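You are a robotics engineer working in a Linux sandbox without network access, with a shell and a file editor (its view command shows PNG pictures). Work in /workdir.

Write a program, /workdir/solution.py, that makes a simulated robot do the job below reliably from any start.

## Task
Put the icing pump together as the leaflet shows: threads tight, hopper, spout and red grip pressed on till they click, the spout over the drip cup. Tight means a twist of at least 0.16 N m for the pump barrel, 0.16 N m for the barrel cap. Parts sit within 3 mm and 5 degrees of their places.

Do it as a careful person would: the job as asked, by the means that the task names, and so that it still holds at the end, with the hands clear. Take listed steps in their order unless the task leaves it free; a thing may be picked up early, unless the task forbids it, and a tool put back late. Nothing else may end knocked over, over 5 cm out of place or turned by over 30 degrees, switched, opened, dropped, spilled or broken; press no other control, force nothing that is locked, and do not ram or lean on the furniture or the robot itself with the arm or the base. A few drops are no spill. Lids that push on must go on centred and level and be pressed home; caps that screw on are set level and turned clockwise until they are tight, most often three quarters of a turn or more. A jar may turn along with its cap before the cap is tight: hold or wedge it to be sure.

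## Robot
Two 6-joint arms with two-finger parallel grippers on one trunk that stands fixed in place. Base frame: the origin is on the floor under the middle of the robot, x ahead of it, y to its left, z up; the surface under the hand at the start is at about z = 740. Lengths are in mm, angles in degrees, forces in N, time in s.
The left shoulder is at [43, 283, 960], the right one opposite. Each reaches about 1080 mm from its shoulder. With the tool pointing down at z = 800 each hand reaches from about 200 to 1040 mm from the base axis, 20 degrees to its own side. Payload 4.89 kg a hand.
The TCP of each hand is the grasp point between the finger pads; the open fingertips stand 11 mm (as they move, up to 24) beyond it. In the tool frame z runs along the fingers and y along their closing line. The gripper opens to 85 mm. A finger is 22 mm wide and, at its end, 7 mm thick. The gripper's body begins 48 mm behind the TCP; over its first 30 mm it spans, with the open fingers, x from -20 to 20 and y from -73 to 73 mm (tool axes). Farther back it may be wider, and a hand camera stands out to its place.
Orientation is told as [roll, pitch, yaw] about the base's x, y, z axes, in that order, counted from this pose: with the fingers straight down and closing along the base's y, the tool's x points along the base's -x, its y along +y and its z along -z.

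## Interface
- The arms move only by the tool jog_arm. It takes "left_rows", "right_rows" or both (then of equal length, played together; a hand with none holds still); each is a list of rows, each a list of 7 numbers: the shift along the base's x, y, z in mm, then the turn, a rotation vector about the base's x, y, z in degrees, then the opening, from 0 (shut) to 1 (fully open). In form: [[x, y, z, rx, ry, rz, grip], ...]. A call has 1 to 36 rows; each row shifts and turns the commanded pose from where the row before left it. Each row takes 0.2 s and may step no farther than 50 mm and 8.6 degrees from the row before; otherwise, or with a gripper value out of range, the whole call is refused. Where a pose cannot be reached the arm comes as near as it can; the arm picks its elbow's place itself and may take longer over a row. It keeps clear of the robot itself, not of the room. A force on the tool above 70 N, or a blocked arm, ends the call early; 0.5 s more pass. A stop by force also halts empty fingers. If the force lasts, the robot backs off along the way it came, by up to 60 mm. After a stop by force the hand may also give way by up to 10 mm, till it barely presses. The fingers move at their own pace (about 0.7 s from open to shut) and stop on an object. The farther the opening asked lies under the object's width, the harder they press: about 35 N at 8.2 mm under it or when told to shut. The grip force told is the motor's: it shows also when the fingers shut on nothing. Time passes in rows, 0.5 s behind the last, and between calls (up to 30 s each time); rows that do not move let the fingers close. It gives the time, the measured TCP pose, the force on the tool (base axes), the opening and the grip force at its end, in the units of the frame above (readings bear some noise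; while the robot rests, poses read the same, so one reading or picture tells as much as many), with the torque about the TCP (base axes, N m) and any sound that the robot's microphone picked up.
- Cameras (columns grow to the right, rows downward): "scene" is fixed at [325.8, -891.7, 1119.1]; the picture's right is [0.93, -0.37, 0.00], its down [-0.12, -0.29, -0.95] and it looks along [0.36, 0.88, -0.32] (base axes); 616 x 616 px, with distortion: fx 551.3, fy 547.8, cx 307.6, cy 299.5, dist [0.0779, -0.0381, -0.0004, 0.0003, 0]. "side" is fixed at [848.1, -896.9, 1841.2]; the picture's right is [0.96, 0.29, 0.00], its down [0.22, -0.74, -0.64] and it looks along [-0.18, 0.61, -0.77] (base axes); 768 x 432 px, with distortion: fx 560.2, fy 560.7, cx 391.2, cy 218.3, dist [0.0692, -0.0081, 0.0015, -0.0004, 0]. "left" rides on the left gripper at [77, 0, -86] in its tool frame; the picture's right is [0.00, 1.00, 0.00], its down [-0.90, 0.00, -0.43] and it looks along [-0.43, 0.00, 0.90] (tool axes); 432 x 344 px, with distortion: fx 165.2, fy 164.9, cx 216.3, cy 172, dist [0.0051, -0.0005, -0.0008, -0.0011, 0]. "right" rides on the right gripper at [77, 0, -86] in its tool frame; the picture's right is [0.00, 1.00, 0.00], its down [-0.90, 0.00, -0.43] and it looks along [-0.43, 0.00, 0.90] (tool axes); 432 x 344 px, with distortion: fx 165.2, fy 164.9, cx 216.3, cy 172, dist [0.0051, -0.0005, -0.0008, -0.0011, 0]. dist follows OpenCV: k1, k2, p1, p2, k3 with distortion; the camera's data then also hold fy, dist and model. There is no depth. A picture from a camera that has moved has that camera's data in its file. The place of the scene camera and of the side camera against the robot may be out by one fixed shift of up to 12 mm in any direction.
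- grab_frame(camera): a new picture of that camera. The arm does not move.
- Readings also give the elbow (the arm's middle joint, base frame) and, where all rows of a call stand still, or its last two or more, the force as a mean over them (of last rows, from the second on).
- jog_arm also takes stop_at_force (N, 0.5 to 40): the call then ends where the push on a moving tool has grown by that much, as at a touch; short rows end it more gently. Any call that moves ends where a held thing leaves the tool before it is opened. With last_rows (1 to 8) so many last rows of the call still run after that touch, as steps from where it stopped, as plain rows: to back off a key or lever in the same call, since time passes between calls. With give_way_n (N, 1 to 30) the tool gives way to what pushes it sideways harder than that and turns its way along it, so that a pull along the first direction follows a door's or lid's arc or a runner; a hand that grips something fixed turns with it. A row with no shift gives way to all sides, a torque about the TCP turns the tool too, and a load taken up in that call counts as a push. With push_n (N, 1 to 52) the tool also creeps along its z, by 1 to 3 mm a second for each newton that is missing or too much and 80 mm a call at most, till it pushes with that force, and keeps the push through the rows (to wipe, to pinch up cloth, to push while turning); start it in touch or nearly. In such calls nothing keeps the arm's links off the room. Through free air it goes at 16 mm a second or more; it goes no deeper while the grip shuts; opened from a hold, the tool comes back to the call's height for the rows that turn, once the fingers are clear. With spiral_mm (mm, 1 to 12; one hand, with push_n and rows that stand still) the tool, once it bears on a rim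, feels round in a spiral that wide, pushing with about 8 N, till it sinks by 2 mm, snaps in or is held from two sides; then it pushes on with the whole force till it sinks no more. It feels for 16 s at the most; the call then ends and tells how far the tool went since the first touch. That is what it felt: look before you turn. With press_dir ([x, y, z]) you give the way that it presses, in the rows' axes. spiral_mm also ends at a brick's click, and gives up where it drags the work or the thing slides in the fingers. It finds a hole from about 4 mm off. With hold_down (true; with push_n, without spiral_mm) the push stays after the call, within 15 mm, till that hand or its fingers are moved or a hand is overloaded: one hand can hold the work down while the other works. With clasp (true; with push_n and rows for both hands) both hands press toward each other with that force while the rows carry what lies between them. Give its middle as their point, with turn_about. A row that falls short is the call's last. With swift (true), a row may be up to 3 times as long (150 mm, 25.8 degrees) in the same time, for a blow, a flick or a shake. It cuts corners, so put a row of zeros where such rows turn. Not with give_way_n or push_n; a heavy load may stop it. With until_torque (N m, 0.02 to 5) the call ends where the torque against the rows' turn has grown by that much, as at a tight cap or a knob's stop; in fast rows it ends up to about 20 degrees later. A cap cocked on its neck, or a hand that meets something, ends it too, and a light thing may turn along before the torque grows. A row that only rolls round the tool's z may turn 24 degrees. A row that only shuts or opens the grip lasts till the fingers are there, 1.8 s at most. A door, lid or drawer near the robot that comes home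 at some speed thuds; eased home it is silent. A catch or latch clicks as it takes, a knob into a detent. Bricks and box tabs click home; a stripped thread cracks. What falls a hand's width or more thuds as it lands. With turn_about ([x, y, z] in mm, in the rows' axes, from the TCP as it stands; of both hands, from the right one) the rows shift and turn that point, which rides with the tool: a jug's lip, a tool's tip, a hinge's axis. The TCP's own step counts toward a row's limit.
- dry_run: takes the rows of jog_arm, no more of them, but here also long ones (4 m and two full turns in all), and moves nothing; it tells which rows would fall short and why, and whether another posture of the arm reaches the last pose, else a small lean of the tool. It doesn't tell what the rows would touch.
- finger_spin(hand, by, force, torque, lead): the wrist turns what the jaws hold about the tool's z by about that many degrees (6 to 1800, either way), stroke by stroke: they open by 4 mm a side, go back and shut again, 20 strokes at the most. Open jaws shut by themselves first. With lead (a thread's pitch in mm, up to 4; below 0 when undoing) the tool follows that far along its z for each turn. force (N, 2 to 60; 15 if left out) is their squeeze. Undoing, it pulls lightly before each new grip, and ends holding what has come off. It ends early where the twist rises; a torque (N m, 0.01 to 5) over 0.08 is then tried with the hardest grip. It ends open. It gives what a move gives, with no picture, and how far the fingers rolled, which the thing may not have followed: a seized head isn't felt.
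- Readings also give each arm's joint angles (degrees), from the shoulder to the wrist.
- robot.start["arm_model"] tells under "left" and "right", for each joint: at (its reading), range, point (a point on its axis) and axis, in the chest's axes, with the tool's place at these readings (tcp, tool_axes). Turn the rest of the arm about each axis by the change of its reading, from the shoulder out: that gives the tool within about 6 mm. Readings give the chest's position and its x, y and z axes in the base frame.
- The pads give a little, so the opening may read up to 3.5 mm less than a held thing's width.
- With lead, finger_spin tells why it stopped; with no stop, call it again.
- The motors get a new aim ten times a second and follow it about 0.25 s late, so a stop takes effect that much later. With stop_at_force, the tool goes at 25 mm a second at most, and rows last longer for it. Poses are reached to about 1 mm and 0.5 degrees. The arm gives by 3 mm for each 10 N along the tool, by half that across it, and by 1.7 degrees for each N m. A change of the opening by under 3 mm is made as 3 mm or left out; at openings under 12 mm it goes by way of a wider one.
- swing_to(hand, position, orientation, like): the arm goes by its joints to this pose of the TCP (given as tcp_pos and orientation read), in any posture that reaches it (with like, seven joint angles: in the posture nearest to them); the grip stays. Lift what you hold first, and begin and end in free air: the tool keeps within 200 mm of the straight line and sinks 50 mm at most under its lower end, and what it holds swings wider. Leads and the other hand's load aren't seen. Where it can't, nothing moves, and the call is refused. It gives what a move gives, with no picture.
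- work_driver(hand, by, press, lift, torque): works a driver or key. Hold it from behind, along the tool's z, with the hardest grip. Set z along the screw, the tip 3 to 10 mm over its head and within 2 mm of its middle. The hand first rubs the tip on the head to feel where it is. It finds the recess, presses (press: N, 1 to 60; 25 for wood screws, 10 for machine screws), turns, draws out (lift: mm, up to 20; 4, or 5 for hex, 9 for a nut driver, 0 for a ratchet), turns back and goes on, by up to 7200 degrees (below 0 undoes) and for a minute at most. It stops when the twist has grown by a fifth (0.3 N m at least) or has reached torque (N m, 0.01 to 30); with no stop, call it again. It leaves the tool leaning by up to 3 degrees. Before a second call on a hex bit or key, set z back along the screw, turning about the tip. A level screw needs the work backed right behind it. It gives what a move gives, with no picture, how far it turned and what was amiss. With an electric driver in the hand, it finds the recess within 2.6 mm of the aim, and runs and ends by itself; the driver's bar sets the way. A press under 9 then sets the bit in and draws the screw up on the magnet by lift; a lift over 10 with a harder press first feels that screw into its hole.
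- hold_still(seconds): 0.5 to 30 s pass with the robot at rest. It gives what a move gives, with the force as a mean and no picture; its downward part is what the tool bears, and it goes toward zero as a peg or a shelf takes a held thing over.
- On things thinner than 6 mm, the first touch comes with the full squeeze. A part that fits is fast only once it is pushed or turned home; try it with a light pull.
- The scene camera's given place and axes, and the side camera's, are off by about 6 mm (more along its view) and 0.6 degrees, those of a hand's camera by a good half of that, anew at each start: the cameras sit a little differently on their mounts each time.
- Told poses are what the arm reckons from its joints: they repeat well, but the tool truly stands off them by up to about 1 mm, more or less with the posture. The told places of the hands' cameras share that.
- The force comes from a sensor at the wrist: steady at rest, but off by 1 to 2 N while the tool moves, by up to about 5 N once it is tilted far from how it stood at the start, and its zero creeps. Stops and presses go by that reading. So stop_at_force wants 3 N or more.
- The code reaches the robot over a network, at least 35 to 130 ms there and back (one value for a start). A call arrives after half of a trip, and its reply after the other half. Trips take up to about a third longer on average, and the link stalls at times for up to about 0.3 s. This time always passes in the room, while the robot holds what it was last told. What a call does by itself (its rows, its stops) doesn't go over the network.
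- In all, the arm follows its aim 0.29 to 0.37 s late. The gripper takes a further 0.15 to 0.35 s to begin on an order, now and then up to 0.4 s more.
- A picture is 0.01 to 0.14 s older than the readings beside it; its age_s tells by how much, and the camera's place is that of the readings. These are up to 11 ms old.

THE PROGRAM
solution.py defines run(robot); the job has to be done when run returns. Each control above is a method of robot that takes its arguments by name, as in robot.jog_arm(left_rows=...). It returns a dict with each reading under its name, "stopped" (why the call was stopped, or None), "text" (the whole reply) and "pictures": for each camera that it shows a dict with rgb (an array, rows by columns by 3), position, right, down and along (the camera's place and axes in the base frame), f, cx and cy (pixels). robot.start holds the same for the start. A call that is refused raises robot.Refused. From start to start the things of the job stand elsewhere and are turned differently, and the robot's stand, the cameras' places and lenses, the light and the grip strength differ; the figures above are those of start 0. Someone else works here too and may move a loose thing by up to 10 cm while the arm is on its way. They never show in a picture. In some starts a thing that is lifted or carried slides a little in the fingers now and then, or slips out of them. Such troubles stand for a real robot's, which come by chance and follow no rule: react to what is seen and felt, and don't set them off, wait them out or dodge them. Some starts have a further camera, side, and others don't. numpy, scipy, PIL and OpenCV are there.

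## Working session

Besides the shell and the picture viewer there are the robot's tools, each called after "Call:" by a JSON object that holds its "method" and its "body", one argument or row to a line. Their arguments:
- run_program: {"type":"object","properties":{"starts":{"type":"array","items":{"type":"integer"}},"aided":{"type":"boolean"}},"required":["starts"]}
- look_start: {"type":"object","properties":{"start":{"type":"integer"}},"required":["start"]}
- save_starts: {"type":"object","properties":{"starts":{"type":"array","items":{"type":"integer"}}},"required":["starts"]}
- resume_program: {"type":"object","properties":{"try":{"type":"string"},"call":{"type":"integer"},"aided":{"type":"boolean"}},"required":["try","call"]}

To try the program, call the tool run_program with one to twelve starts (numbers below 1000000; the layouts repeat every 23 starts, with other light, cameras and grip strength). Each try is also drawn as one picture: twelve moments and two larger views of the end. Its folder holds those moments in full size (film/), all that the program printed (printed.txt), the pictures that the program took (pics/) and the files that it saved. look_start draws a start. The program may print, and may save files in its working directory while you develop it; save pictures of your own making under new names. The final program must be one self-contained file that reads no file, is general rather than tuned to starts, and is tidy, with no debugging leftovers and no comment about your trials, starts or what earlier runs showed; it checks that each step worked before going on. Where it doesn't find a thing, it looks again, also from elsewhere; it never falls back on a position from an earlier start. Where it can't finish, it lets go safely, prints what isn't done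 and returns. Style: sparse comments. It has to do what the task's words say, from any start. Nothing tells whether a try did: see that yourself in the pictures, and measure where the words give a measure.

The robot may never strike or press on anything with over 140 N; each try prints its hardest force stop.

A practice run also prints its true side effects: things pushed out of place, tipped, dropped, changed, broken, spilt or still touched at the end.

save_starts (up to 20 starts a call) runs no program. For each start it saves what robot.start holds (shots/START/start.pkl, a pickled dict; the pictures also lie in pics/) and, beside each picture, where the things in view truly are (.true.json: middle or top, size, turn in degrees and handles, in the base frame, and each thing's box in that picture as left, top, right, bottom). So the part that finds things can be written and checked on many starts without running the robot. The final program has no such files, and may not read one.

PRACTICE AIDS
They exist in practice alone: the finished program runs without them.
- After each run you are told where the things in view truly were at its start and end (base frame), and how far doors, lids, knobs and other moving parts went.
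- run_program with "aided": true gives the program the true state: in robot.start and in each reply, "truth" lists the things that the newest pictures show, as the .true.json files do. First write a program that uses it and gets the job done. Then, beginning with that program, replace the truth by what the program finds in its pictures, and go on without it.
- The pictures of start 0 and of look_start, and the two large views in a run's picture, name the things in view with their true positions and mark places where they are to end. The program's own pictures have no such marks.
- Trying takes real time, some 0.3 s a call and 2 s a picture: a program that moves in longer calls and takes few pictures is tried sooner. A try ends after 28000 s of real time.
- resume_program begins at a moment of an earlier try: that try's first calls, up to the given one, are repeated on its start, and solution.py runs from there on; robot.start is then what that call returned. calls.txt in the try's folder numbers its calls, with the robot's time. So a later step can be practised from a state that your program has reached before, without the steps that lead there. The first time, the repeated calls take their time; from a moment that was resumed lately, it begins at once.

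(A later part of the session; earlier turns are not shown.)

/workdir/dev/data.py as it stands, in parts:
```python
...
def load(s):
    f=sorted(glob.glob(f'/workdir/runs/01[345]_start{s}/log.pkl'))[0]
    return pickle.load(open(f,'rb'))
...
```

```bash
cd /workdir && cat dev/m3_things.py && cat dev/motion0.py && cat dev/collect.py && cat dev/lib.py && cat dev/t_parts.py && cat dev/t_cal.py
```

```text
# ---------------------------------------------------------------- the things of the job

TABLE = 740.0


class Thing:
    """A thing to be found. ups: the directions in it that can point up at rest; core: points inside it of its colour."""

    def __init__(self, name, shape, colour, core, ups=((0, 0, 1),), yaws=None, tries=60000):
        self.name, self.shape, self.colour, self.tries, self.pose = name, shape, colour, tries, None
        self.core = np.vstack([circle(r, z, 99) for r, z in core]) if len(core[0]) == 2 else np.array(core, float)
        self.round = yaws is None
        self.telling = 2 if self.round else 1
        self.rests = []
        for up in unit(ups):
            turns = [0] if self.round and abs(up[2]) > 0.99 else range(0, 360, 15) if self.round else yaws
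            self.rests.append(turn(np.outer(turns, Z)) @ swing(up, Z))

    @property
    def middle(self):
        return apply(self.pose, self.shape.centre)


def turned(name, shape, colour, core, tilts, **more):
    return Thing(name, shape, colour, core, [turn(Y * t) @ Z for t in tilts], **more)


class Floor:
    """The height of what things can rest on: the table, and the flat tops of the things on it."""

    def __init__(self, things):
        self.things = things

    def __call__(self, pts, margin=1.0):
        z = np.full(pts.shape[:-1], TABLE)
        for thing in self.things:
            if thing.pose is not None:
                xy = apply(inverse(thing.pose), pts)[..., :2]
                for low, high in thing.shape.boxes:
                    over = ((xy > low[:2] - margin) & (xy < high[:2] + margin)).all(-1)
                    z[over] = np.maximum(z[over], TABLE + high[2] + 0.3)
        return z

    def gap(self, pts, margin=0.0):
        return (pts[..., 2] - self(pts, margin)).min(-1)


def make_base():
    shape = Shape().box([-128.9, -79, 7], [128.9, 79, 15.4], trim=8).box([-110.4, 0, 18.5], [110.4, 60, 48.9])
    shape.lathe([(18, 49.8), (18.1, 73.9), (13.7, 73.9), (13.7, 49.8)], pose([-78, 30, 0]), soft=(3,))
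    shape.lathe([(0, 49.9), (15.6, 49.9), (15.7, 59), (0, 59)], pose([10, 30, 0]))
    shape.lathe([(13.1, 49.8), (13.2, 73.1), (8.6, 73.1), (8.6, 49.8)], pose([85, 30, 0]), soft=(3,))
    shape.lathe([(30.3, 18), (30, 23.2), (24.7, 23.2), (24.7, 18)], pose([85, -46, 0]))
    return Thing("base", shape, "maroon", grid(np.linspace(-115, 40, 8), [-65, -40], [15]), yaws=range(0, 360, 4), tries=90000)


def make_board(name, peg, r, top):
    shape = Shape().box([-129.2, -139.2, 0.5], [129.2, 139.2, 10], trim=4)
    shape.lathe([(0, 10), (r, 10), (r, top), (0, top)], pose([*peg, 0]))
    core = grid([-122, -60, 60, 122], [-132, -60, 60, 132], [10])
    return Thing(name, shape, "slate", core, yaws=range(-134, -44, 4), tries=90000)


def make_leaflet():
    shape, corners = Shape(), [(-210, -96, 0), (210, -96, 0), (210, 92, 263), (-210, 92, 263)]
    shape.lines = list(zip(corners, corners[1:] + corners[:1]))
    sheet = grid(np.linspace(-210, 210, 71), np.linspace(0, 1, 55)) @ [[1, 0, 0], [0, 188, 263]] - [0, 96, 0]
    shape.sheets = [sheet, sheet[::9] * [1, 1, 0]]
    return Thing("leaflet", shape, "white", grid([-204, 204], [0.05, 0.15, 0.25, 0.35]) @ [[1, 0, 0], [0, 188, 263]] - [0, 96, 0],
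                 yaws=range(-100, -79, 2), tries=90000)


def make_parts():
    barrel = Shape().lathe([(16.7, 0), (22.4, 0), (22.4, 14.2), (19.9, 14.2), (16.7, 14.2)], soft=(4,))
    barrel.lathe([(19.9, 14), (19.9, 63)], soft=(0, 1), clear=True).lathe([(16.4, 62.7), (19.9, 62.7), (19.9, 75), (16.4, 75)], soft=(0,))
    piston = Shape().lathe([(0, 0), (13.5, 0), (15.2, 2), (15.2, 14.3), (3.85, 14.3), (3.85, 99.5), (0, 99.5)], soft=(2,))
    cap = Shape().lathe([(4.6, 11.5), (22, 11.5), (22, 0), (24.8, 0), (24.8, 15.9), (4.3, 15.9)])
    collar = Shape().lathe([(4.2, 0), (11.8, 0), (11.8, 13.9), (4.2, 13.9)])
    grip = Shape().lathe([(0, 12), (4.3, 12), (4.3, 0), (11, 0), (11, 11.8), (16.5, 14), (17.8, 16.5), (17.9, 23.3), (16.8, 25.5),
                          (12.2, 29), (0, 30)], soft=(1, 5, 6, 7, 8, 9))
    inlet = Shape().lathe([(0, 0), (10, 0), (11.9, 2), (11.9, 12), (6.5, 13.4), (6, 37.7), (0, 37.7)], soft=(2,))
    outlet = Shape().lathe([(0, 0), (6, 0), (8, 2), (8, 12), (6.2, 13.4), (5.5, 37.7), (0, 37.7)], soft=(2,))
    ring = Shape().lathe([(18.5, 0), (25.9, 0), (25.9, 8.6), (18.5, 8.2)])
    cup = Shape().lathe([(0, 0), (22.8, 0), (24.4, 1.5), (24.6, 30.1), (20.7, 30.1), (21, 3.5), (0, 3.5)], soft=(2,))
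    spout = Shape().lathe([(0, 25), (15, 25), (15, 0), (17.9, 0), (17.9, 44), (16.8, 46.3), (5, 52), (0, 52)], soft=(1, 4, 6))
    bend = [(12 * np.cos(t) - 12, 60 + 12 * np.sin(t)) for t in np.radians([0, 30, 60, 90])]
    tube = [(0, y, z) for y, z in [(0, 52)] + bend + [(-76 - y, z) for y, z in bend[::-1]] + [(-76, 44)]]
    for a, b in zip(tube, tube[1:]):
        spout.rod(a, b, 4.9)
    hopper = Shape().lathe([(18, 0), (23.4, 0), (23.5, 23.2), (17.9, 23.1)])
    hopper.lathe([(22.3, 23.3), (43.4, 50.4), (43.5, 83.4)], soft=(0, 2), clear=True)
    hopper.lathe([(44.5, 83.4), (44.6, 88.2), (40.2, 88.2), (43.5, 83.4)], soft=(0, 3))
    lid = Shape().lathe([(0, 0), (37.5, 0), (39.6, 2), (39.6, 8), (46, 8), (46.2, 11.6), (9, 11.6), (9.8, 30), (0, 30)], soft=(2, 3))
    parts = [
        turned("barrel", barrel, "grey", [(10, 30), (10, 50)], (0, 92, 180)),
        turned("piston", piston, "white", [(11, 7)], (0, 97)),
        turned("cap", cap, "black", [(12, 14), (20, 14)], (0, 90, 180)),
        turned("collar", collar, "yellow", [(9, 4), (9, 10)], (0, 90), tries=15000),
        turned("grip", grip, "red", [(8, 6), (14, 20)], (0, 66, 180), tries=15000),
        turned("inlet valve", inlet, "red", [(8, 7), (3, 28)], (0, 103, 180), tries=15000),
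        turned("outlet valve", outlet, "green", [(5, 7), (3, 28)], (0, 96, 180), tries=15000),
        turned("ring", ring, "blue", [(22, 3), (22, 6)], (0, 90), tries=15000),
        turned("cup", cup, "white", [(22, 25), (12, 2)], (0, 90, 180)),
        Thing("spout", spout, "grey", [(10, 15), (10, 35)], [(0, 0, 1), (1, 0.17, 0), (-1, 0.17, 0)], range(0, 360, 12), tries=90000),
        turned("hopper", hopper, "grey", [(21, 12)], (0, 68, 180)),
        turned("lid", lid, "white", [(20, 9), (40, 9)], (0, 154)),
    ]
    return {p.name: p for p in parts}

import pickle
class Hand:
    def __init__(self, rig, side):
        self.rig, self.side = rig, side
        self.chain = Chain(rig.now["arm_model"][side], np.array(rig.now["chest position"]))
        self.aim, self.opening = self.pose, 1.0
    def read(self, key): return self.rig.now[f"{self.side}_{key}"]
    @property
    def pose(self):
        return pose(self.read("tcp_pos"), Rotation.from_euler("xyz", self.read("orientation"), degrees=True).as_matrix() @ DOWN)
    @property
    def joints(self): return np.array(self.read("joint angles"))[self.chain.live]
    def play(self, path, still=1, **opts):
        rows, prev = [], self.aim
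        for T in path:
            rows.append([*(T[:3, 3] - prev[:3, 3]), *turn_of(T[:3, :3] @ prev[:3, :3].T), self.opening]); prev = T
        rows += [[0] * 6 + [self.opening]] * still
        for i in range(0, len(rows), 36):
            r = self.rig.now = self.rig.robot.jog_arm(**{self.side + "_rows": [[float(v) for v in r] for r in rows[i:i + 36]]}, **opts)
            if r['stopped']: print('   STOPPED', r['stopped']); break
        off = self.pose[:3,3]-prev[:3,3]
        self.aim = self.pose if (r['stopped'] or opts.get('push_n') or norm(off)>1.5) else shifted(prev, 0.4*off)
        return r
    def line(self, A, B, step=40, ang=7.5):
        (qa, qb), _ = self.chain.solve([A, B])
        n = int(max(1, np.ceil(norm(B[:3, 3] - A[:3, 3]) / step)))
        while True:
            path = [pose(A[:3, 3] + (B[:3, 3] - A[:3, 3]) * t, self.chain.forward(qa + (qb - qa) * t)[0][:3, :3]) for t in np.arange(1, n + 1) / n]
            if max(norm(turn_of(a[:3, :3] @ b[:3, :3].T)) for a, b in zip([A] + path, path)) <= ang: return path
            n += 1 + n // 8
    def go(self, *goals, step=40, still=1, **opts):
        path, A = [], self.aim
        for B in goals:
            if self.chain.solve(B)[1][0] < 0: print('   UNREACHABLE', B[:3,3], self.chain.solve(B))
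            path += self.line(A, B, step); A = B
        return self.play(path, still, **opts)
    def over(self, B, z=960, **k):
        A = self.aim
        return self.go(shifted(A, Z * max(0, z - A[2, 3])), shifted(B, Z * max(0, z - B[2, 3])), B, **k)
    def grip(self, w):
        self.opening = float(np.clip(w / 85, 0, 1)); self.play([], 1)
        return self.read('width')
    def pic(self, cam=None):
        cam = cam or self.side
        return self.rig.robot.grab_frame(camera=cam)['pictures'][cam]
class Rig:
    def __init__(self, robot):
        self.robot, self.now = robot, robot.start
        self.left, self.right = Hand(self, 'left'), Hand(self, 'right')
def top(p, yaw=0): return pose(p, turn(Z * yaw) @ DOWN)
def tip(w): return 11 + 57.15 * (np.sqrt(1 - ((w / 2 - 5.9) / 57.15) ** 2) - 0.767)

def view_pose(target, yaw, dist, lean):
    rot = turn(Z * yaw) @ turn(-Y * lean) @ DOWN
    return pose(target - rot @ (np.array([-0.14, 0, 0.99]) * dist + [77, 0, -86]), rot)
def run(robot):
    rig = Rig(robot); log = []; truth = {}
    def snap(h, tag):
        r = robot.grab_frame(camera=h.side); p = r['pictures'][h.side]
        for t in r['truth']: truth[t['name']] = t
        log.append(dict(tag=tag, side=h.side, pic=p, tool=h.pose, width=h.read('width'), truth=r['truth']))
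    def park(h, s): h.over(top([450, s * 550, 1050]), z=1000)
    park(rig.left, 1)
    for h, s in ((rig.right, -1), (rig.left, 1)):
        for x, yaw, ys in ((590, -90, (40, 200, 360, 520)), (810, 90, (550, 390, 230, 70))):
            for y in ys:
                h.go(top([x, s * y, 925], s * yaw)); snap(h, 'survey')
        b = np.array(truth['pump base']['centre'], float)
        az = heading(b - [43, s * 283, 0])
        for yaw, lean in ((150, 0), (75, 20), (0, 0), (-75, 20), (-150, 10)):
            h.go(view_pose(b, az + s * yaw, 200, lean)); snap(h, 'base')
        names = ['spout', 'pump barrel', 'barrel cap', 'stroke collar', 'plunger grip', 'piston'] if s < 0 else ['hopper', 'inlet valve', 'outlet valve', 'drip cup', 'hopper lid', 'gasket ring']
        k = int(abs(robot.start['left_tcp_pos'][1]) * 10)
        for n in (names[:2] + [names[2 + k % 4]] if s < 0 else [names[k % 2], names[2 + k % 4]]):
            if n not in truth: continue
            c = np.array(truth[n]['centre'], float); az = heading(c - [43, s * 283, 0])
            for yaw in ((-110, 0, 110) if c[0] < 830 else (-50, 0, 50)):
                T = view_pose(c, az + yaw, 200, 15) if c[0] < 830 else view_pose(c, yaw, 260, 30)
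                if h.chain.solve(T)[1][0] > 0: h.over(T, z=900); snap(h, n)
        park(h, s)
    pickle.dump(dict(log=log, truth=truth, start={k: v for k, v in robot.start.items() if k != 'pictures'}), open('log.pkl', 'wb'))
import sys, time, pickle, os
sys.path.insert(0,'/workdir/dev')
from data import *
for f in ('m1_geom','m2_vision','m3_things'): exec(compile(open(f'/workdir/dev/{f}.py').read(),f,'exec'))
from PIL import Image
NAMES={'barrel':'pump barrel','cap':'barrel cap','collar':'stroke collar','grip':'plunger grip','ring':'gasket ring','cup':'drip cup','lid':'hopper lid','base':'pump base','leaflet':'pump leaflet'}
def tname(n): return NAMES.get(n,n)
def views_of(d):
    cams={s:Camera() for s in('left','right')}; V=[]
    for l in d['log']:
        v=View(l['pic'],cams[l['side']],l['width']); v.tag,v.side=l['tag'],l['side']; V.append(v)
    for s in cams: cams[s].balance([v for v in V if v.side==s and v.tag=='survey'])
    return cams,V
def draw(v,items,scale=2,box=None,free=None):
    im=np.uint8(cv2.resize(v.rgb,None,fx=scale,fy=scale,interpolation=cv2.INTER_CUBIC).clip(0,1)*255)
    if free is not None: im[cv2.resize(np.uint8(free),None,fx=scale,fy=scale,interpolation=cv2.INTER_NEAREST)==0,2]=120
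    for sh,T in items:
        e=apply(inverse(T),v.eye); pts,_=sh.outline(e,norm(e-sh.centre)/165/scale*3); uv=v.project(apply(T,pts))
        for a,b in (uv+0.5)*scale-0.5:
            if 0<=a<im.shape[1]-1 and 0<=b<im.shape[0]-1: im[int(round(b)),int(round(a))]=(255,0,255)
    if box:
        c=np.clip(v.project(apply(items[0][1],items[0][0].centre))*scale,0,v.size*scale).astype(int); im=np.pad(im,((box,box),(box,box),(0,0)))[c[1]+box//2:c[1]+box+box//2,c[0]+box//2:c[0]+box+box//2]
    return im
def save(ims,cols,f='/workdir/tmp/m.png'):
    h=max(i.shape[0] for i in ims); w=max(i.shape[1] for i in ims); W=np.zeros((h*((len(ims)+cols-1)//cols),w*cols,3),np.uint8)
    for k,i in enumerate(ims): W[h*(k//cols):h*(k//cols)+i.shape[0],w*(k%cols):w*(k%cols)+i.shape[1]]=i
    Image.fromarray(W).save(f)
def spots_in(x0,x1,y0,y1,step=4,z=740.): return grid(np.arange(x0,x1,step),np.arange(y0,y1,step),[z])
np.set_printoptions(precision=2,suppress=True,linewidth=160)
exec(open('/workdir/dev/lib.py').read())
base=make_base(); boards={'barrel board':make_board('b',(72,100),12.5,32),'hopper board':make_board('h',(-58,75),16.5,22)}; leaf=make_leaflet(); rng=np.random.default_rng(0); parts=make_parts()
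def setup(s):
    d=load(s); cams,V=views_of(d); c=pickle.load(open(f'/workdir/tmp/cal{s}.pkl','rb')); F=pickle.load(open(f'/workdir/tmp/fix{s}.pkl','rb'))
    for k in cams: cams[k].error=c[k][0]
    base.pose=c['right'][1]; leaf.pose=F['leaflet']
    for n in boards: boards[n].pose=F[n]
    return d,V
floor=Floor([base,*boards.values()])
if __name__=='__main__':
  for s in map(int,sys.argv[1:]):
    d,V=setup(s); t0=time.process_time(); tr=d['truth']; spots=spots_in(440,1040,-680,640); spots[:,2]=floor(spots); spots=spots[spots[:,2]<751]; known=[base,leaf]; line=str(s); out={}
    for n in ('ring','collar','outlet valve','grip','inlet valve','cap','lid','hopper','cup','piston','barrel','spout'):
        p=parts[n]; S=Sight([v for v in V if v.tag=='survey'],known); f=S.search(p,spots,floor,rng); sup,T,flat=f[0]; p.pose=T; known.append(p); t=tr[tname(n)]; out[n]=f
        e=norm((apply(T,[0,-32.5,39.5]) if n=='spout' else p.middle)-t['centre']); de=tilt_of(T)-t['tilt']
        if n in('ring','collar'): de=min(tilt_of(T),180-tilt_of(T))-min(t['tilt'],180-t['tilt'])
        other=max([a for a,U,_ in f if norm(apply(U,p.shape.centre)-p.middle)>15]+[0])
        line+=f" {n[:3]} {sup*100:.0f}/{other*100:.0f}"+(f" **e{e:.0f},{de:.0f}**" if e>4 or abs(de)>8 else "")
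    print(line,f"t {time.process_time()-t0:.0f}",flush=True); pickle.dump(out,open(f'/workdir/tmp/parts{s}.pkl','wb'))
exec(open('/workdir/dev/lib.py').read())
import collections
base=make_base(); rng=np.random.default_rng(0)
def feature_rows(shape,T,S,acc):
    for v,free in S.views:
        pts,n,off,w=v.edges(shape,T,free,(),1.5)
        if not len(pts): continue
        seen=apply(inverse(v.place),pts); g=n*v.focal; g=np.c_[g,-dot(g,seen[:,:2])/seen[:,2]]/seen[:,2:]; g=g@v.place[:3,:3].T@T[:3,:3]; P=apply(inverse(T),pts); done=np.zeros(len(P),bool)
        for place,r,z,_ in shape.rings:
            q=apply(inverse(place),P); k=(abs(np.hypot(q[:,0],q[:,1])-r)<1e-4)&(abs(q[:,2]-z)<1e-4); done|=k; gl=g@place[:3,:3]
            acc[('ring',tuple(place[:2,3].round()),r,z)].append(np.c_[dot(gl[:,:2],q[:,:2]/r),gl[:,2],off,w][k])
        for a,b in np.array(shape.lines).reshape(-1,2,3):
            u=unit(b-a); k=norm(np.cross(P-a,u))<1e-4; done|=k; lat=abs(np.cross(u,Z))
            acc[('line','x' if lat[0]>.5 else 'y',float(a@lat),a[2])].append(np.c_[g@lat,g[:,2],off,w][k])
        for place,r0,z0,r1,z1 in shape.walls:
            q=apply(inverse(place),P); rr=np.hypot(q[:,0],q[:,1]); k=~done&(q[:,2]>z0)&(q[:,2]<z1)&(abs(rr-(r0+(r1-r0)*(q[:,2]-z0)/(z1-z0)))<1e-3); gl=g@place[:3,:3]
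            acc[('wall',tuple(place[:3,3].round()),r0,z0)].append(np.c_[dot(gl[:,:2],q[:,:2]/np.maximum(rr,1e-6)[:,None]),0*rr,off,w][k])
def report(acc):
    for k,a in acc.items():
        a=np.vstack(a)
        if len(a)<30: continue
        x=np.zeros(2)
        for i in range(8):
            w=a[:,3]/(1+((a[:,2]-a[:,:2]@x)/0.5)**2); x=np.linalg.solve(a[:,:2].T*w@a[:,:2]+np.eye(2)*3,a[:,:2].T@(w*a[:,2]))
        print(k[0],np.array(k[1]),k[2],k[3],'n',len(a),'w %.2f'%a[:,3].mean(),'d',x,'sd %.2f'%(np.sqrt((a[:,3]*(a[:,2]-a[:,:2]@x)**2).sum()/a[:,3].sum())))
if __name__=='__main__':
  acc=collections.defaultdict(list); E=[]
  for s in map(int,sys.argv[1:]):
    d=load(s); cams,V=views_of(d); tr=d['truth']['pump base']; out={}
    T=pose(np.array(tr['centre'])-[0,0,37],turn(Z*tr['yaw']))
    for side in cams:
        B=Sight([v for v in V if v.side==side and (v.tag=='base' or v.tag=='survey' and norm(v.eye-T[:3,3])<380)])
        sl=(9,9,.01,.01,.01,5)
        U=B.fit(base,T,sl,(3,3),slide=12,camera=cams[side]); U=B.fit(base,U,sl,(3,3,2,2,1.5,1.5,1.5),slide=4,camera=cams[side])
        feature_rows(base.shape,U,B,acc); out[side]=(cams[side].error,U); E.append([*(U[:2,3]-T[:2,3]),wrap(heading(U[:3,0])-tr['yaw']),*cams[side].error[:3,3],*turn_of(cams[side].error[:3,:3])])
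    pickle.dump(out,open(f'/workdir/tmp/cal{s}.pkl','wb'))
  report(acc); E=np.array(E); print('mean',E.mean(0),'\nsd',E.std(0),'\nL-R sd',(E[::2]-E[1::2]).std(0)[:3])
```

```bash
cd /workdir && cat dev/t_fix.py dev/data.py dev/par.sh; ls; ls runs; ls start0/pics; cat shots/0/pics/000_scene.true.json 2>/dev/null | head -c 5000; ls shots/0 shots/0/pics; cat tmp/truth.txt | head -60
```

```text
exec(open('/workdir/dev/lib.py').read())
base=make_base(); boards={'barrel board':make_board('b',(72,100),12.5,32),'hopper board':make_board('h',(-58,75),16.5,22)}; leaf=make_leaflet(); rng=np.random.default_rng(0)
for s in map(int,sys.argv[1:]):
    d=load(s); cams,V=views_of(d); c=pickle.load(open(f'/workdir/tmp/cal{s}.pkl','rb')); t0=time.process_time(); tr=d['truth']
    for k in cams: cams[k].error=c[k][0]
    base.pose=c['right'][1]
    S=Sight([v for v in V if v.tag in('survey','base')],[base]); line=str(s); out={}
    for n,ys in (('barrel board',(-550,0)),('hopper board',(100,600))):
        f=S.search(boards[n],spots_in(520,900,*ys,7),rng,keep=2); T=f[0][1]; T=S.fit(boards[n],pose([*T[:2,3],740],turn(Z*heading(T[:3,0]))),(9,9,.01,.01,.01,5)); out[n]=T
        line+=f" | {f[0][0]:.2f} {(T[:2,3]-tr[n]['centre'][:2]).round()} {wrap(heading(T[:3,0])-tr[n]['yaw']):.1f}"
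    f=S.search(leaf,spots_in(880,1100,-200,250,6),rng,keep=2); T=f[0][1]; T=S.fit(leaf,pose([*T[:2,3],740],turn(Z*heading(T[:3,0]))),(9,9,.01,.01,.01,5)); out['leaflet']=T; t=tr.get('pump leaflet',dict(centre=[0,0,0],yaw=0))
    line+=f" | {f[0][0]:.2f} {(T[:2,3]-t['centre'][:2]).round()} {wrap(heading(T[:3,0])-t['yaw']):.1f} t {time.process_time()-t0:.0f}"
    print(line,flush=True); pickle.dump(out,open(f'/workdir/tmp/fix{s}.pkl','wb'))
import pickle, glob, re
def load(s):
    f=sorted(glob.glob(f'/workdir/runs/01[345]_start{s}/log.pkl'))[0]
    return pickle.load(open(f,'rb'))
ALL=[0]+list(range(24,46))
export OMP_NUM_THREADS=1 OPENBLAS_NUM_THREADS=1
python $1 0 24 25 26 27 28 29 30 31 32 33 34 > tmp/pa.txt 2>&1 & python $1 35 36 37 38 39 40 41 42 43 44 45 > tmp/pb.txt 2>&1; wait; cat tmp/pa.txt tmp/pb.txt
dev
pics
runs
shots
solution.py
start0
tmp
003_start1
004_start7
005_start22
006_start22
009_start17
009_start40
009_start45
010_start40
011_start40
011_start45
012_start40
013_start0
014_start24
014_start25
014_start26
014_start27
014_start28
014_start29
014_start30
014_start31
014_start32
014_start33
014_start34
015_start35
015_start36
015_start37
015_start38
015_start39
015_start40
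015_start41
015_start42
015_start43
015_start44
015_start45
000_left.json
000_left.png
000_right.json
000_right.png
000_scene.json
000_scene.png
000_side.json
000_side.png
{"time_s": 0.0, "things": [{"name": "pump base", "centre": [648.0, 61.0, 777.0], "size": [260.0, 160.0, 74.0], "yaw": 172.0, "tilt": 0, "foot_top_z": [740.0, 814.0], "box": [210, 282, 357, 339]}, {"name": "inlet valve", "centre": [495.0, 190.0, 759.0], "size": [24.0, 24.0, 38.0], "yaw": 120.0, "tilt": 0, "foot_top_z": [740.0, 778.0], "box": [183, 291, 196, 311]}, {"name": "outlet valve", "centre": [705.0, 233.0, 769.0], "size": [16.0, 16.0, 38.0], "yaw": -131.0, "tilt": 0, "foot_top_z": [750.0, 788.0], "box": [276, 271, 283, 288]}, {"name": "gasket ring", "centre": [659.0, 299.0, 754.0], "size": [52.0, 52.0, 9.0], "yaw": -21.0, "tilt": 0, "foot_top_z": [750.0, 759.0], "box": [240, 275, 263, 285]}, {"name": "hopper lid", "centre": [540.0, 406.0, 765.0], "size": [92.0, 92.0, 30.0], "yaw": 24.0, "tilt": 0, "foot_top_z": [750.0, 780.0], "box": [171, 263, 210, 280]}, {"name": "drip cup", "centre": [739.0, 289.0, 765.0], "size": [49.0, 49.0, 30.0], "yaw": 168.0, "tilt": 0, "foot_top_z": [750.0, 780.0], "box": [274, 264, 295, 282]}, {"name": "piston", "centre": [665.0, -238.0, 800.0], "size": [30.0, 30.0, 100.0], "yaw": 37.0, "tilt": 0, "foot_top_z": [750.0, 850.0], "box": [349, 315, 371, 383]}, {"name": "stroke collar", "centre": [519.0, -317.0, 747.0], "size": [24.0, 24.0, 14.0], "yaw": -147.0, "tilt": 0, "foot_top_z": [740.0, 754.0], "box": [276, 417, 295, 437]}, {"name": "hopper", "centre": [738.0, 432.0, 794.0], "size": [88.0, 88.0, 88.0], "yaw": -167.0, "tilt": 0, "foot_top_z": [750.0, 838.0], "box": [247, 228, 282, 267]}, {"name": "pump barrel", "centre": [549.0, -217.0, 771.0], "size": [45.0, 45.0, 75.0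], "yaw": -31.0, "tilt": 92, "foot_top_z": [742.0, 800.0], "box": [266, 348, 298, 399]}, {"name": "barrel cap", "centre": [727.0, -416.0, 756.0], "size": [50.0, 50.0, 16.0], "yaw": 110.0, "tilt": 21, "foot_top_z": [737.0, 775.0], "box": [450, 407, 495, 448]}, {"name": "plunger grip", "centre": [618.0, -473.0, 755.0], "size": [36.0, 36.0, 30.0], "yaw": -81.0, "tilt": 0, "foot_top_z": [740.0, 770.0], "box": [406, 457, 442, 494]}, {"name": "spout", "centre": [850.0, -316.0, 758.0], "size": [36.0, 101.0, 79.0], "yaw": 11.0, "tilt": 90, "foot_top_z": [726.0, 790.0], "box": [454, 354, 534, 388]}, {"name": "barrel board", "centre": [675.0, -280.0, 756.0], "size": [260.0, 280.0, 32.0], "yaw": -90.0, "tilt": 0, "foot_top_z": [740.0, 772.0], "box": [258, 343, 524, 471]}, {"name": "hopper board", "centre": [678.0, 325.0, 751.0], "size": [260.0, 280.0, 22.0], "yaw": -89.0, "tilt": 0, "foot_top_z": [740.0, 762.0], "box": [192, 259, 326, 305]}]}shots/0:
pics
start.pkl

shots/0/pics:
000_left.json
000_left.png
000_left.true.json
000_right.json
000_right.png
000_right.true.json
000_scene.json
000_scene.png
000_scene.true.json
000_side.json
000_side.png
000_side.true.json
-- 0
  barrel board   [675.0, -280.0, 756.0] [260.0, 280.0, 32.0] -90.0 0 [740.0, 772.0] 
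  barrel cap     [727.0, -416.0, 756.0] [50.0, 50.0, 16.0] 110.0 21 [737.0, 775.0] 
  drip cup       [739.0, 289.0, 765.0] [49.0, 49.0, 30.0] 168.0 0 [750.0, 780.0] 
  gasket ring    [659.0, 299.0, 754.0] [52.0, 52.0, 9.0] -21.0 0 [750.0, 759.0] 
  hopper         [738.0, 432.0, 794.0] [88.0, 88.0, 88.0] -167.0 0 [750.0, 838.0] 
  hopper board   [678.0, 325.0, 751.0] [260.0, 280.0, 22.0] -89.0 0 [740.0, 762.0] 
  hopper lid     [540.0, 406.0, 765.0] [92.0, 92.0, 30.0] 24.0 0 [750.0, 780.0] 
  inlet valve    [495.0, 190.0, 759.0] [24.0, 24.0, 38.0] 120.0 0 [740.0, 778.0] 
  outlet valve   [705.0, 233.0, 769.0] [16.0, 16.0, 38.0] -131.0 0 [750.0, 788.0] 
  piston         [665.0, -238.0, 800.0] [30.0, 30.0, 100.0] 37.0 0 [750.0, 850.0] 
  plunger grip   [618.0, -473.0, 755.0] [36.0, 36.0, 30.0] -81.0 0 [740.0, 770.0] 
  pump barrel    [549.0, -217.0, 771.0] [45.0, 45.0, 75.0] -31.0 92 [742.0, 800.0] 
  pump base      [648.0, 61.0, 777.0] [260.0, 160.0, 74.0] 172.0 0 [740.0, 814.0] 
  spout          [850.0, -316.0, 758.0] [36.0, 101.0, 79.0] 11.0 90 [726.0, 790.0] 
  stroke collar  [519.0, -317.0, 747.0] [24.0, 24.0, 14.0] -147.0 0 [740.0, 754.0] 
-- 1
  barrel board   [725.0, -330.0, 756.0] [260.0, 280.0, 32.0] -90.0 0 [740.0, 772.0] 
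  barrel cap     [646.0, -193.0, 756.0] [50.0, 50.0, 16.0] 80.0 20 [739.0, 773.0] 
  drip cup       [762.0, 166.0, 765.0] [49.0, 49.0, 30.0] -13.0 0 [750.0, 780.0] 
  gasket ring    [676.0, 262.0, 754.0] [52.0, 52.0, 9.0] 26.0 0 [750.0, 759.0] 
  hopper         [757.0, 416.0, 794.0] [88.0, 88.0, 88.0] -47.0 0 [750.0, 838.0] 
  hopper board   [730.0, 293.0, 751.0] [260.0, 280.0, 22.0] -89.0 0 [740.0, 762.0] 
  hopper lid     [569.0, 311.0, 761.0] [92.0, 92.0, 30.0] 8.0 10 [737.0, 786.0] 
  inlet valve    [638.0, 172.0, 769.0] [24.0, 24.0, 38.0] 166.0 0 [750.0, 788.0] 
  outlet valve   [807.0, 273.0, 769.0] [16.0, 16.0, 38.0] 98.0 0 [750.0, 788.0] 
  piston         [802.0, -268.0, 800.0] [30.0, 30.0, 100.0] 35.0 0 [750.0, 850.0] 
  plunger grip   [936.0, -281.0, 755.0] [36.0, 36.0, 30.0] 75.0 0 [740.0, 770.0] 
  pump barrel    [723.0, -493.0, 762.0] [45.0, 45.0, 75.0] -114.0 92 [733.0, 790.0] 
  pump base      [694.0, -16.0, 777.0] [260.0, 160.0, 74.0] -92.0 0 [740.0, 814.0] 
  spout          [889.0, -426.0, 757.0] [36.0, 101.0, 79.0] 147.0 90 [737.0, 777.0] 
  stroke collar  [565.0, -407.0, 751.0] [24.0, 24.0, 14.0] 98.0 90 [735.0, 767.0] 
-- 2
  barrel board   [726.0, -227.0, 756.0] [260.0, 280.0, 32.0] -89.0 0 [740.0, 772.0] 
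  barrel cap     [828.0, -232.0, 758.0] [50.0, 50.0, 16.0] 117.0 0 [750.0, 766.0] 
  drip cup       [797.0, 311.0, 765.0] [49.0, 49.0, 30.0] -89.0 0 [750.0, 780.0] 
  gasket ring    [701.0, 370.0, 754.0] [52.0, 52.0, 9.0] -89.0 0 [750.0, 759.0] 
  hopper         [793.0, 495.0, 794.0] [88.0, 88.0, 88.0] -134.0 0 [750.0, 838.0] 
  hopper board   [711.0, 385.0, 751.0] [260.0, 280.0, 22.0] -89.0 0 [740.0, 762.0] 
  hopper lid     [524.0, 382.0, 755.0] [92.0, 92.0, 30.0] -6.0 0 [740.0, 770.0] 
  inlet valve    [609.0, 202.0, 750.0] [24.0, 24.0, 38.0] 39.0 103 [731.0, 770.0] 
  outlet valve   [722.0, 284.0, 769.0] [16.0, 16.0, 38.0] -53.0 0 [750.0, 788.0] 
  piston         [696.0, -136.0, 800.0] [30.0, 30.0, 100.0] -167.0 0 [750.0, 850.0] 
  plunger grip   [643.0, -415.0, 755.0] [36.0, 36.0, 30.0] 41.0 0 [740.0, 770.0] 
  pump barrel    [902.0, -184.0, 761.0] [45.0, 45.0, 75.0] -97.0 92 [732.0, 790.0] 
  pump base      [662.0, 87.0, 777.0] [260.0, 160.0, 74.0] 0.0 0 [740.0, 814.0] 
  spout          [756.0, -378.0, 758.0] [36.0, 101.0, 79.0] -80.0 114 [725.0, 791.0] 
  stroke collar  [608.0, -195.0, 757.0] [24.0, 24.0, 14.0] 145.0 0 [750.0, 764.0] 
-- 3
  barrel board   [695.0, -207.0, 756.0] [260.0, 280.0, 32.0] -92.0 0 [740.0, 772.0] 
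  barrel cap     [560.0, -94.0, 758.0] [50.0, 50.0, 16.0] 115.0 4 [747.0, 768.0] 
  drip cup       [797.0, 307.0, 765.0] [49.0, 49.0, 30.0] -90.0 0 [750.0, 780.0] 
  gasket ring    [708.0, 504.0, 754.0] [52.0, 52.0, 9.0] 27.0 0 [750.0, 759.0] 
  hopper         [796.0, 395.0, 794.0] [88.0, 88.0, 88.0] -8.0 0 [750.0, 838.0] 
  hopper board   [713.0, 382.0, 751.0] [260.0, 280.0, 22.0] -90.0 0 [740.0, 762.0] 
  hopper lid     [545.0, 419.0, 761.0] [92.0, 92.0, 30.0] 113.0 9 [736.0, 785.0] 
  inlet valve    [587.0, 296.0, 769.0] [24.0, 24.0, 38.0] 27.0 0 [750.0, 788.0] 
  outlet valve   [699.0, 265.0, 769.0] [16.0, 16.0, 38.0] 81.0 0 [750.0, 788.0] 
  piston         [663.0, -268.0, 800.0] [30.0, 30.0, 100.0] 49.0 0 [750.0, 850.0] 
  plunger grip   [571.0, -392.0, 755.0] [36.0, 36.0, 30.0] -107.0 0 [740.0, 770.0] 
```

View /workdir/start0/pics/000_side.png

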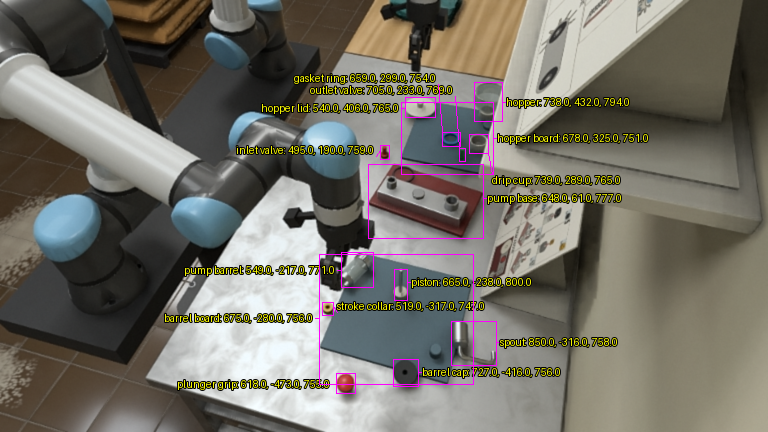

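View /workdir/start0/pics/000_scene.png

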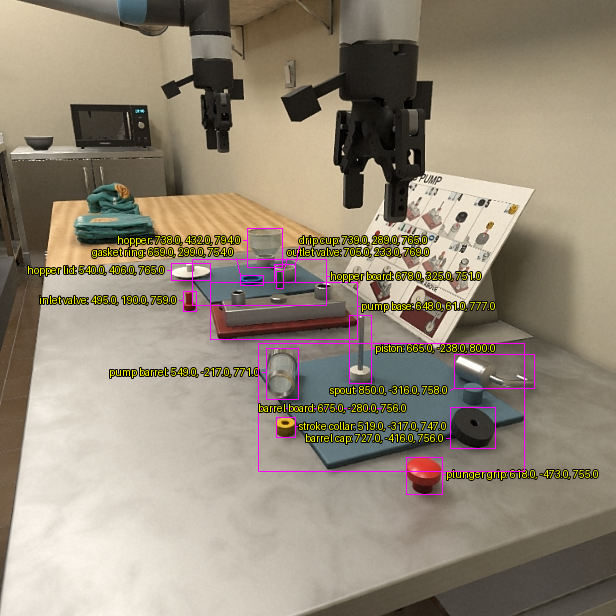

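```bash
cd /workdir && cat runs/015_start40/calls.txt | head -20; ls runs/015_start40; python - <<'E'
import sys; sys.path.insert(0,'dev')
from data import *
d=load(0)
for k,v in d['truth'].items(): print(k,v)
print(d['start'].keys())
print(d['start']['arm_model'])
E
```

```text
1 3.1 s jog_arm
2 6.9 s jog_arm
3 7.0 s grab_frame
4 8.8 s jog_arm
5 8.9 s grab_frame
6 10.7 s jog_arm
7 10.8 s grab_frame
8 12.5 s jog_arm
9 12.6 s grab_frame
10 18.6 s jog_arm
11 18.8 s grab_frame
12 20.5 s jog_arm
13 20.6 s grab_frame
14 22.6 s jog_arm
15 22.7 s grab_frame
16 24.5 s jog_arm
17 24.6 s grab_frame
18 26.9 s jog_arm
19 27.0 s grab_frame
20 30.4 s jog_arm
calls.txt
film
film.png
log.pkl
pics
printed.txt
solution.py
pump base {'name': 'pump base', 'centre': [648.0, 61.0, 777.0], 'size': [260.0, 160.0, 74.0], 'yaw': 172.0, 'tilt': 0, 'foot_top_z': [740.0, 814.0]}
inlet valve {'name': 'inlet valve', 'centre': [495.0, 190.0, 759.0], 'size': [24.0, 24.0, 38.0], 'yaw': 120.0, 'tilt': 0, 'foot_top_z': [740.0, 778.0]}
outlet valve {'name': 'outlet valve', 'centre': [705.0, 233.0, 769.0], 'size': [16.0, 16.0, 38.0], 'yaw': -131.0, 'tilt': 0, 'foot_top_z': [750.0, 788.0]}
gasket ring {'name': 'gasket ring', 'centre': [659.0, 299.0, 754.0], 'size': [52.0, 52.0, 9.0], 'yaw': -21.0, 'tilt': 0, 'foot_top_z': [750.0, 759.0]}
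hopper lid {'name': 'hopper lid', 'centre': [540.0, 406.0, 765.0], 'size': [92.0, 92.0, 30.0], 'yaw': 24.0, 'tilt': 0, 'foot_top_z': [750.0, 780.0]}
drip cup {'name': 'drip cup', 'centre': [739.0, 289.0, 765.0], 'size': [49.0, 49.0, 30.0], 'yaw': 168.0, 'tilt': 0, 'foot_top_z': [750.0, 780.0]}
piston {'name': 'piston', 'centre': [665.0, -238.0, 800.0], 'size': [30.0, 30.0, 100.0], 'yaw': 37.0, 'tilt': 0, 'foot_top_z': [750.0, 850.0]}
stroke collar {'name': 'stroke collar', 'centre': [519.0, -317.0, 747.0], 'size': [24.0, 24.0, 14.0], 'yaw': -147.0, 'tilt': 0, 'foot_top_z': [740.0, 754.0]}
hopper {'name': 'hopper', 'centre': [738.0, 432.0, 794.0], 'size': [88.0, 88.0, 88.0], 'yaw': -167.0, 'tilt': 0, 'foot_top_z': [750.0, 838.0]}
pump barrel {'name': 'pump barrel', 'centre': [549.0, -217.0, 771.0], 'size': [45.0, 45.0, 75.0], 'yaw': -31.0, 'tilt': 92, 'foot_top_z': [742.0, 800.0]}
barrel cap {'name': 'barrel cap', 'centre': [727.0, -416.0, 756.0], 'size': [50.0, 50.0, 16.0], 'yaw': 110.0, 'tilt': 21, 'foot_top_z': [737.0, 775.0]}
plunger grip {'name': 'plunger grip', 'centre': [618.0, -473.0, 755.0], 'size': [36.0, 36.0, 30.0], 'yaw': -81.0, 'tilt': 0, 'foot_top_z': [740.0, 770.0]}
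spout {'name': 'spout', 'centre': [850.0, -316.0, 758.0], 'size': [36.0, 101.0, 79.0], 'yaw': 11.0, 'tilt': 90, 'foot_top_z': [726.0, 790.0]}
barrel board {'name': 'barrel board', 'centre': [675.0, -280.0, 756.0], 'size': [260.0, 280.0, 32.0], 'yaw': -90.0, 'tilt': 0, 'foot_top_z': [740.0, 772.0]}
pump leaflet {'name': 'pump leaflet', 'centre': [942.0, 16.0, 873.0], 'size': [420.0, 193.0, 265.0], 'yaw': -92.0, 'tilt': 0, 'foot_top_z': [740.0, 1005.0]}
hopper board {'name': 'hopper board', 'centre': [678.0, 325.0, 751.0], 'size': [260.0, 280.0, 22.0], 'yaw': -89.0, 'tilt': 0, 'foot_top_z': [740.0, 762.0]}
dict_keys(['stopped', 'text', 'time_s', 'left_tcp_pos', 'left_orientation', 'left_force', 'left_ft_torque', 'left_width', 'left_grip_force', 'left_joint angles', 'left_elbow', 'right_tcp_pos', 'right_orientation', 'right_force', 'right_ft_torque', 'right_width', 'right_grip_force', 'right_joint angles', 'right_elbow', 'chest position', 'chest axes', 'truth', 'arm_model'])
{'left': {'at': [6.9, 7.38, 0.0, 93.88, 101.26, 89.97, 6.94], 'range': [[-170.0, 170.0], [-95.0, 112.0], [0.0, 0.0], [2.0, 164.0], [-66.0, 273.0], [-170.0, 170.0], [-175.0, 175.0]], 'point': [[60.0, 420.0, 0.0], [43.4, 283.0, 0.0], [43.4, 283.0, 0.0], [113.4, 406.5, 421.5], [495.0, 360.3, 344.9], [479.8, 234.2, 344.9], [579.0, 222.2, 244.9]], 'axis': [[0.0, 0.0, -1.0], [0.1201, 0.9928, 0.0], [0.0, 0.0, 0.0], [0.1201, 0.9928, 0.0], [-0.1201, -0.9928, 0.0], [0.9928, -0.1201, -0.0002], [0.0002, 0.0005, 1.0]], 'slides': [False, False, False, False, False, False, False], 'tcp': [579.0, 222.1, 102.8], 'tool_axes': [[-1.0, -0.0007, 0.0002], [-0.0007, 1.0, -0.0005], [-0.0002, -0.0005, -1.0]]}, 'right': {'at': [-9.55, 6.4, 0.0, 99.41, 105.88, 90.14, -9.6], 'range': [[-170.0, 170.0], [-95.0, 112.0], [0.0, 0.0], [2.0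, 164.0], [-66.0, 273.0], [-170.0, 170.0], [-175.0, 175.0]], 'point': [[60.0, -420.0, 0.0], [82.9, -283.9, 0.0], [82.9, -283.9, 0.0], [107.9, -421.0, 422.3], [479.8, -483.5, 315.5], [500.9, -358.3, 315.5], [599.6, -375.1, 215.6]], 'axis': [[0.0, 0.0, 1.0], [0.1659, 0.9861, 0.0], [0.0, 0.0, 0.0], [0.1659, 0.9861, 0.0], [-0.1659, -0.9861, 0.0], [-0.9861, 0.1659, -0.0011], [0.0007, -0.0025, -1.0]], 'slides': [False, False, False, False, False, False, False], 'tcp': [599.7, -375.5, 73.6], 'tool_axes': [[-1.0, -0.0009, -0.0007], [-0.0009, 1.0, -0.0025], [0.0007, -0.0025, -1.0]]}}
```

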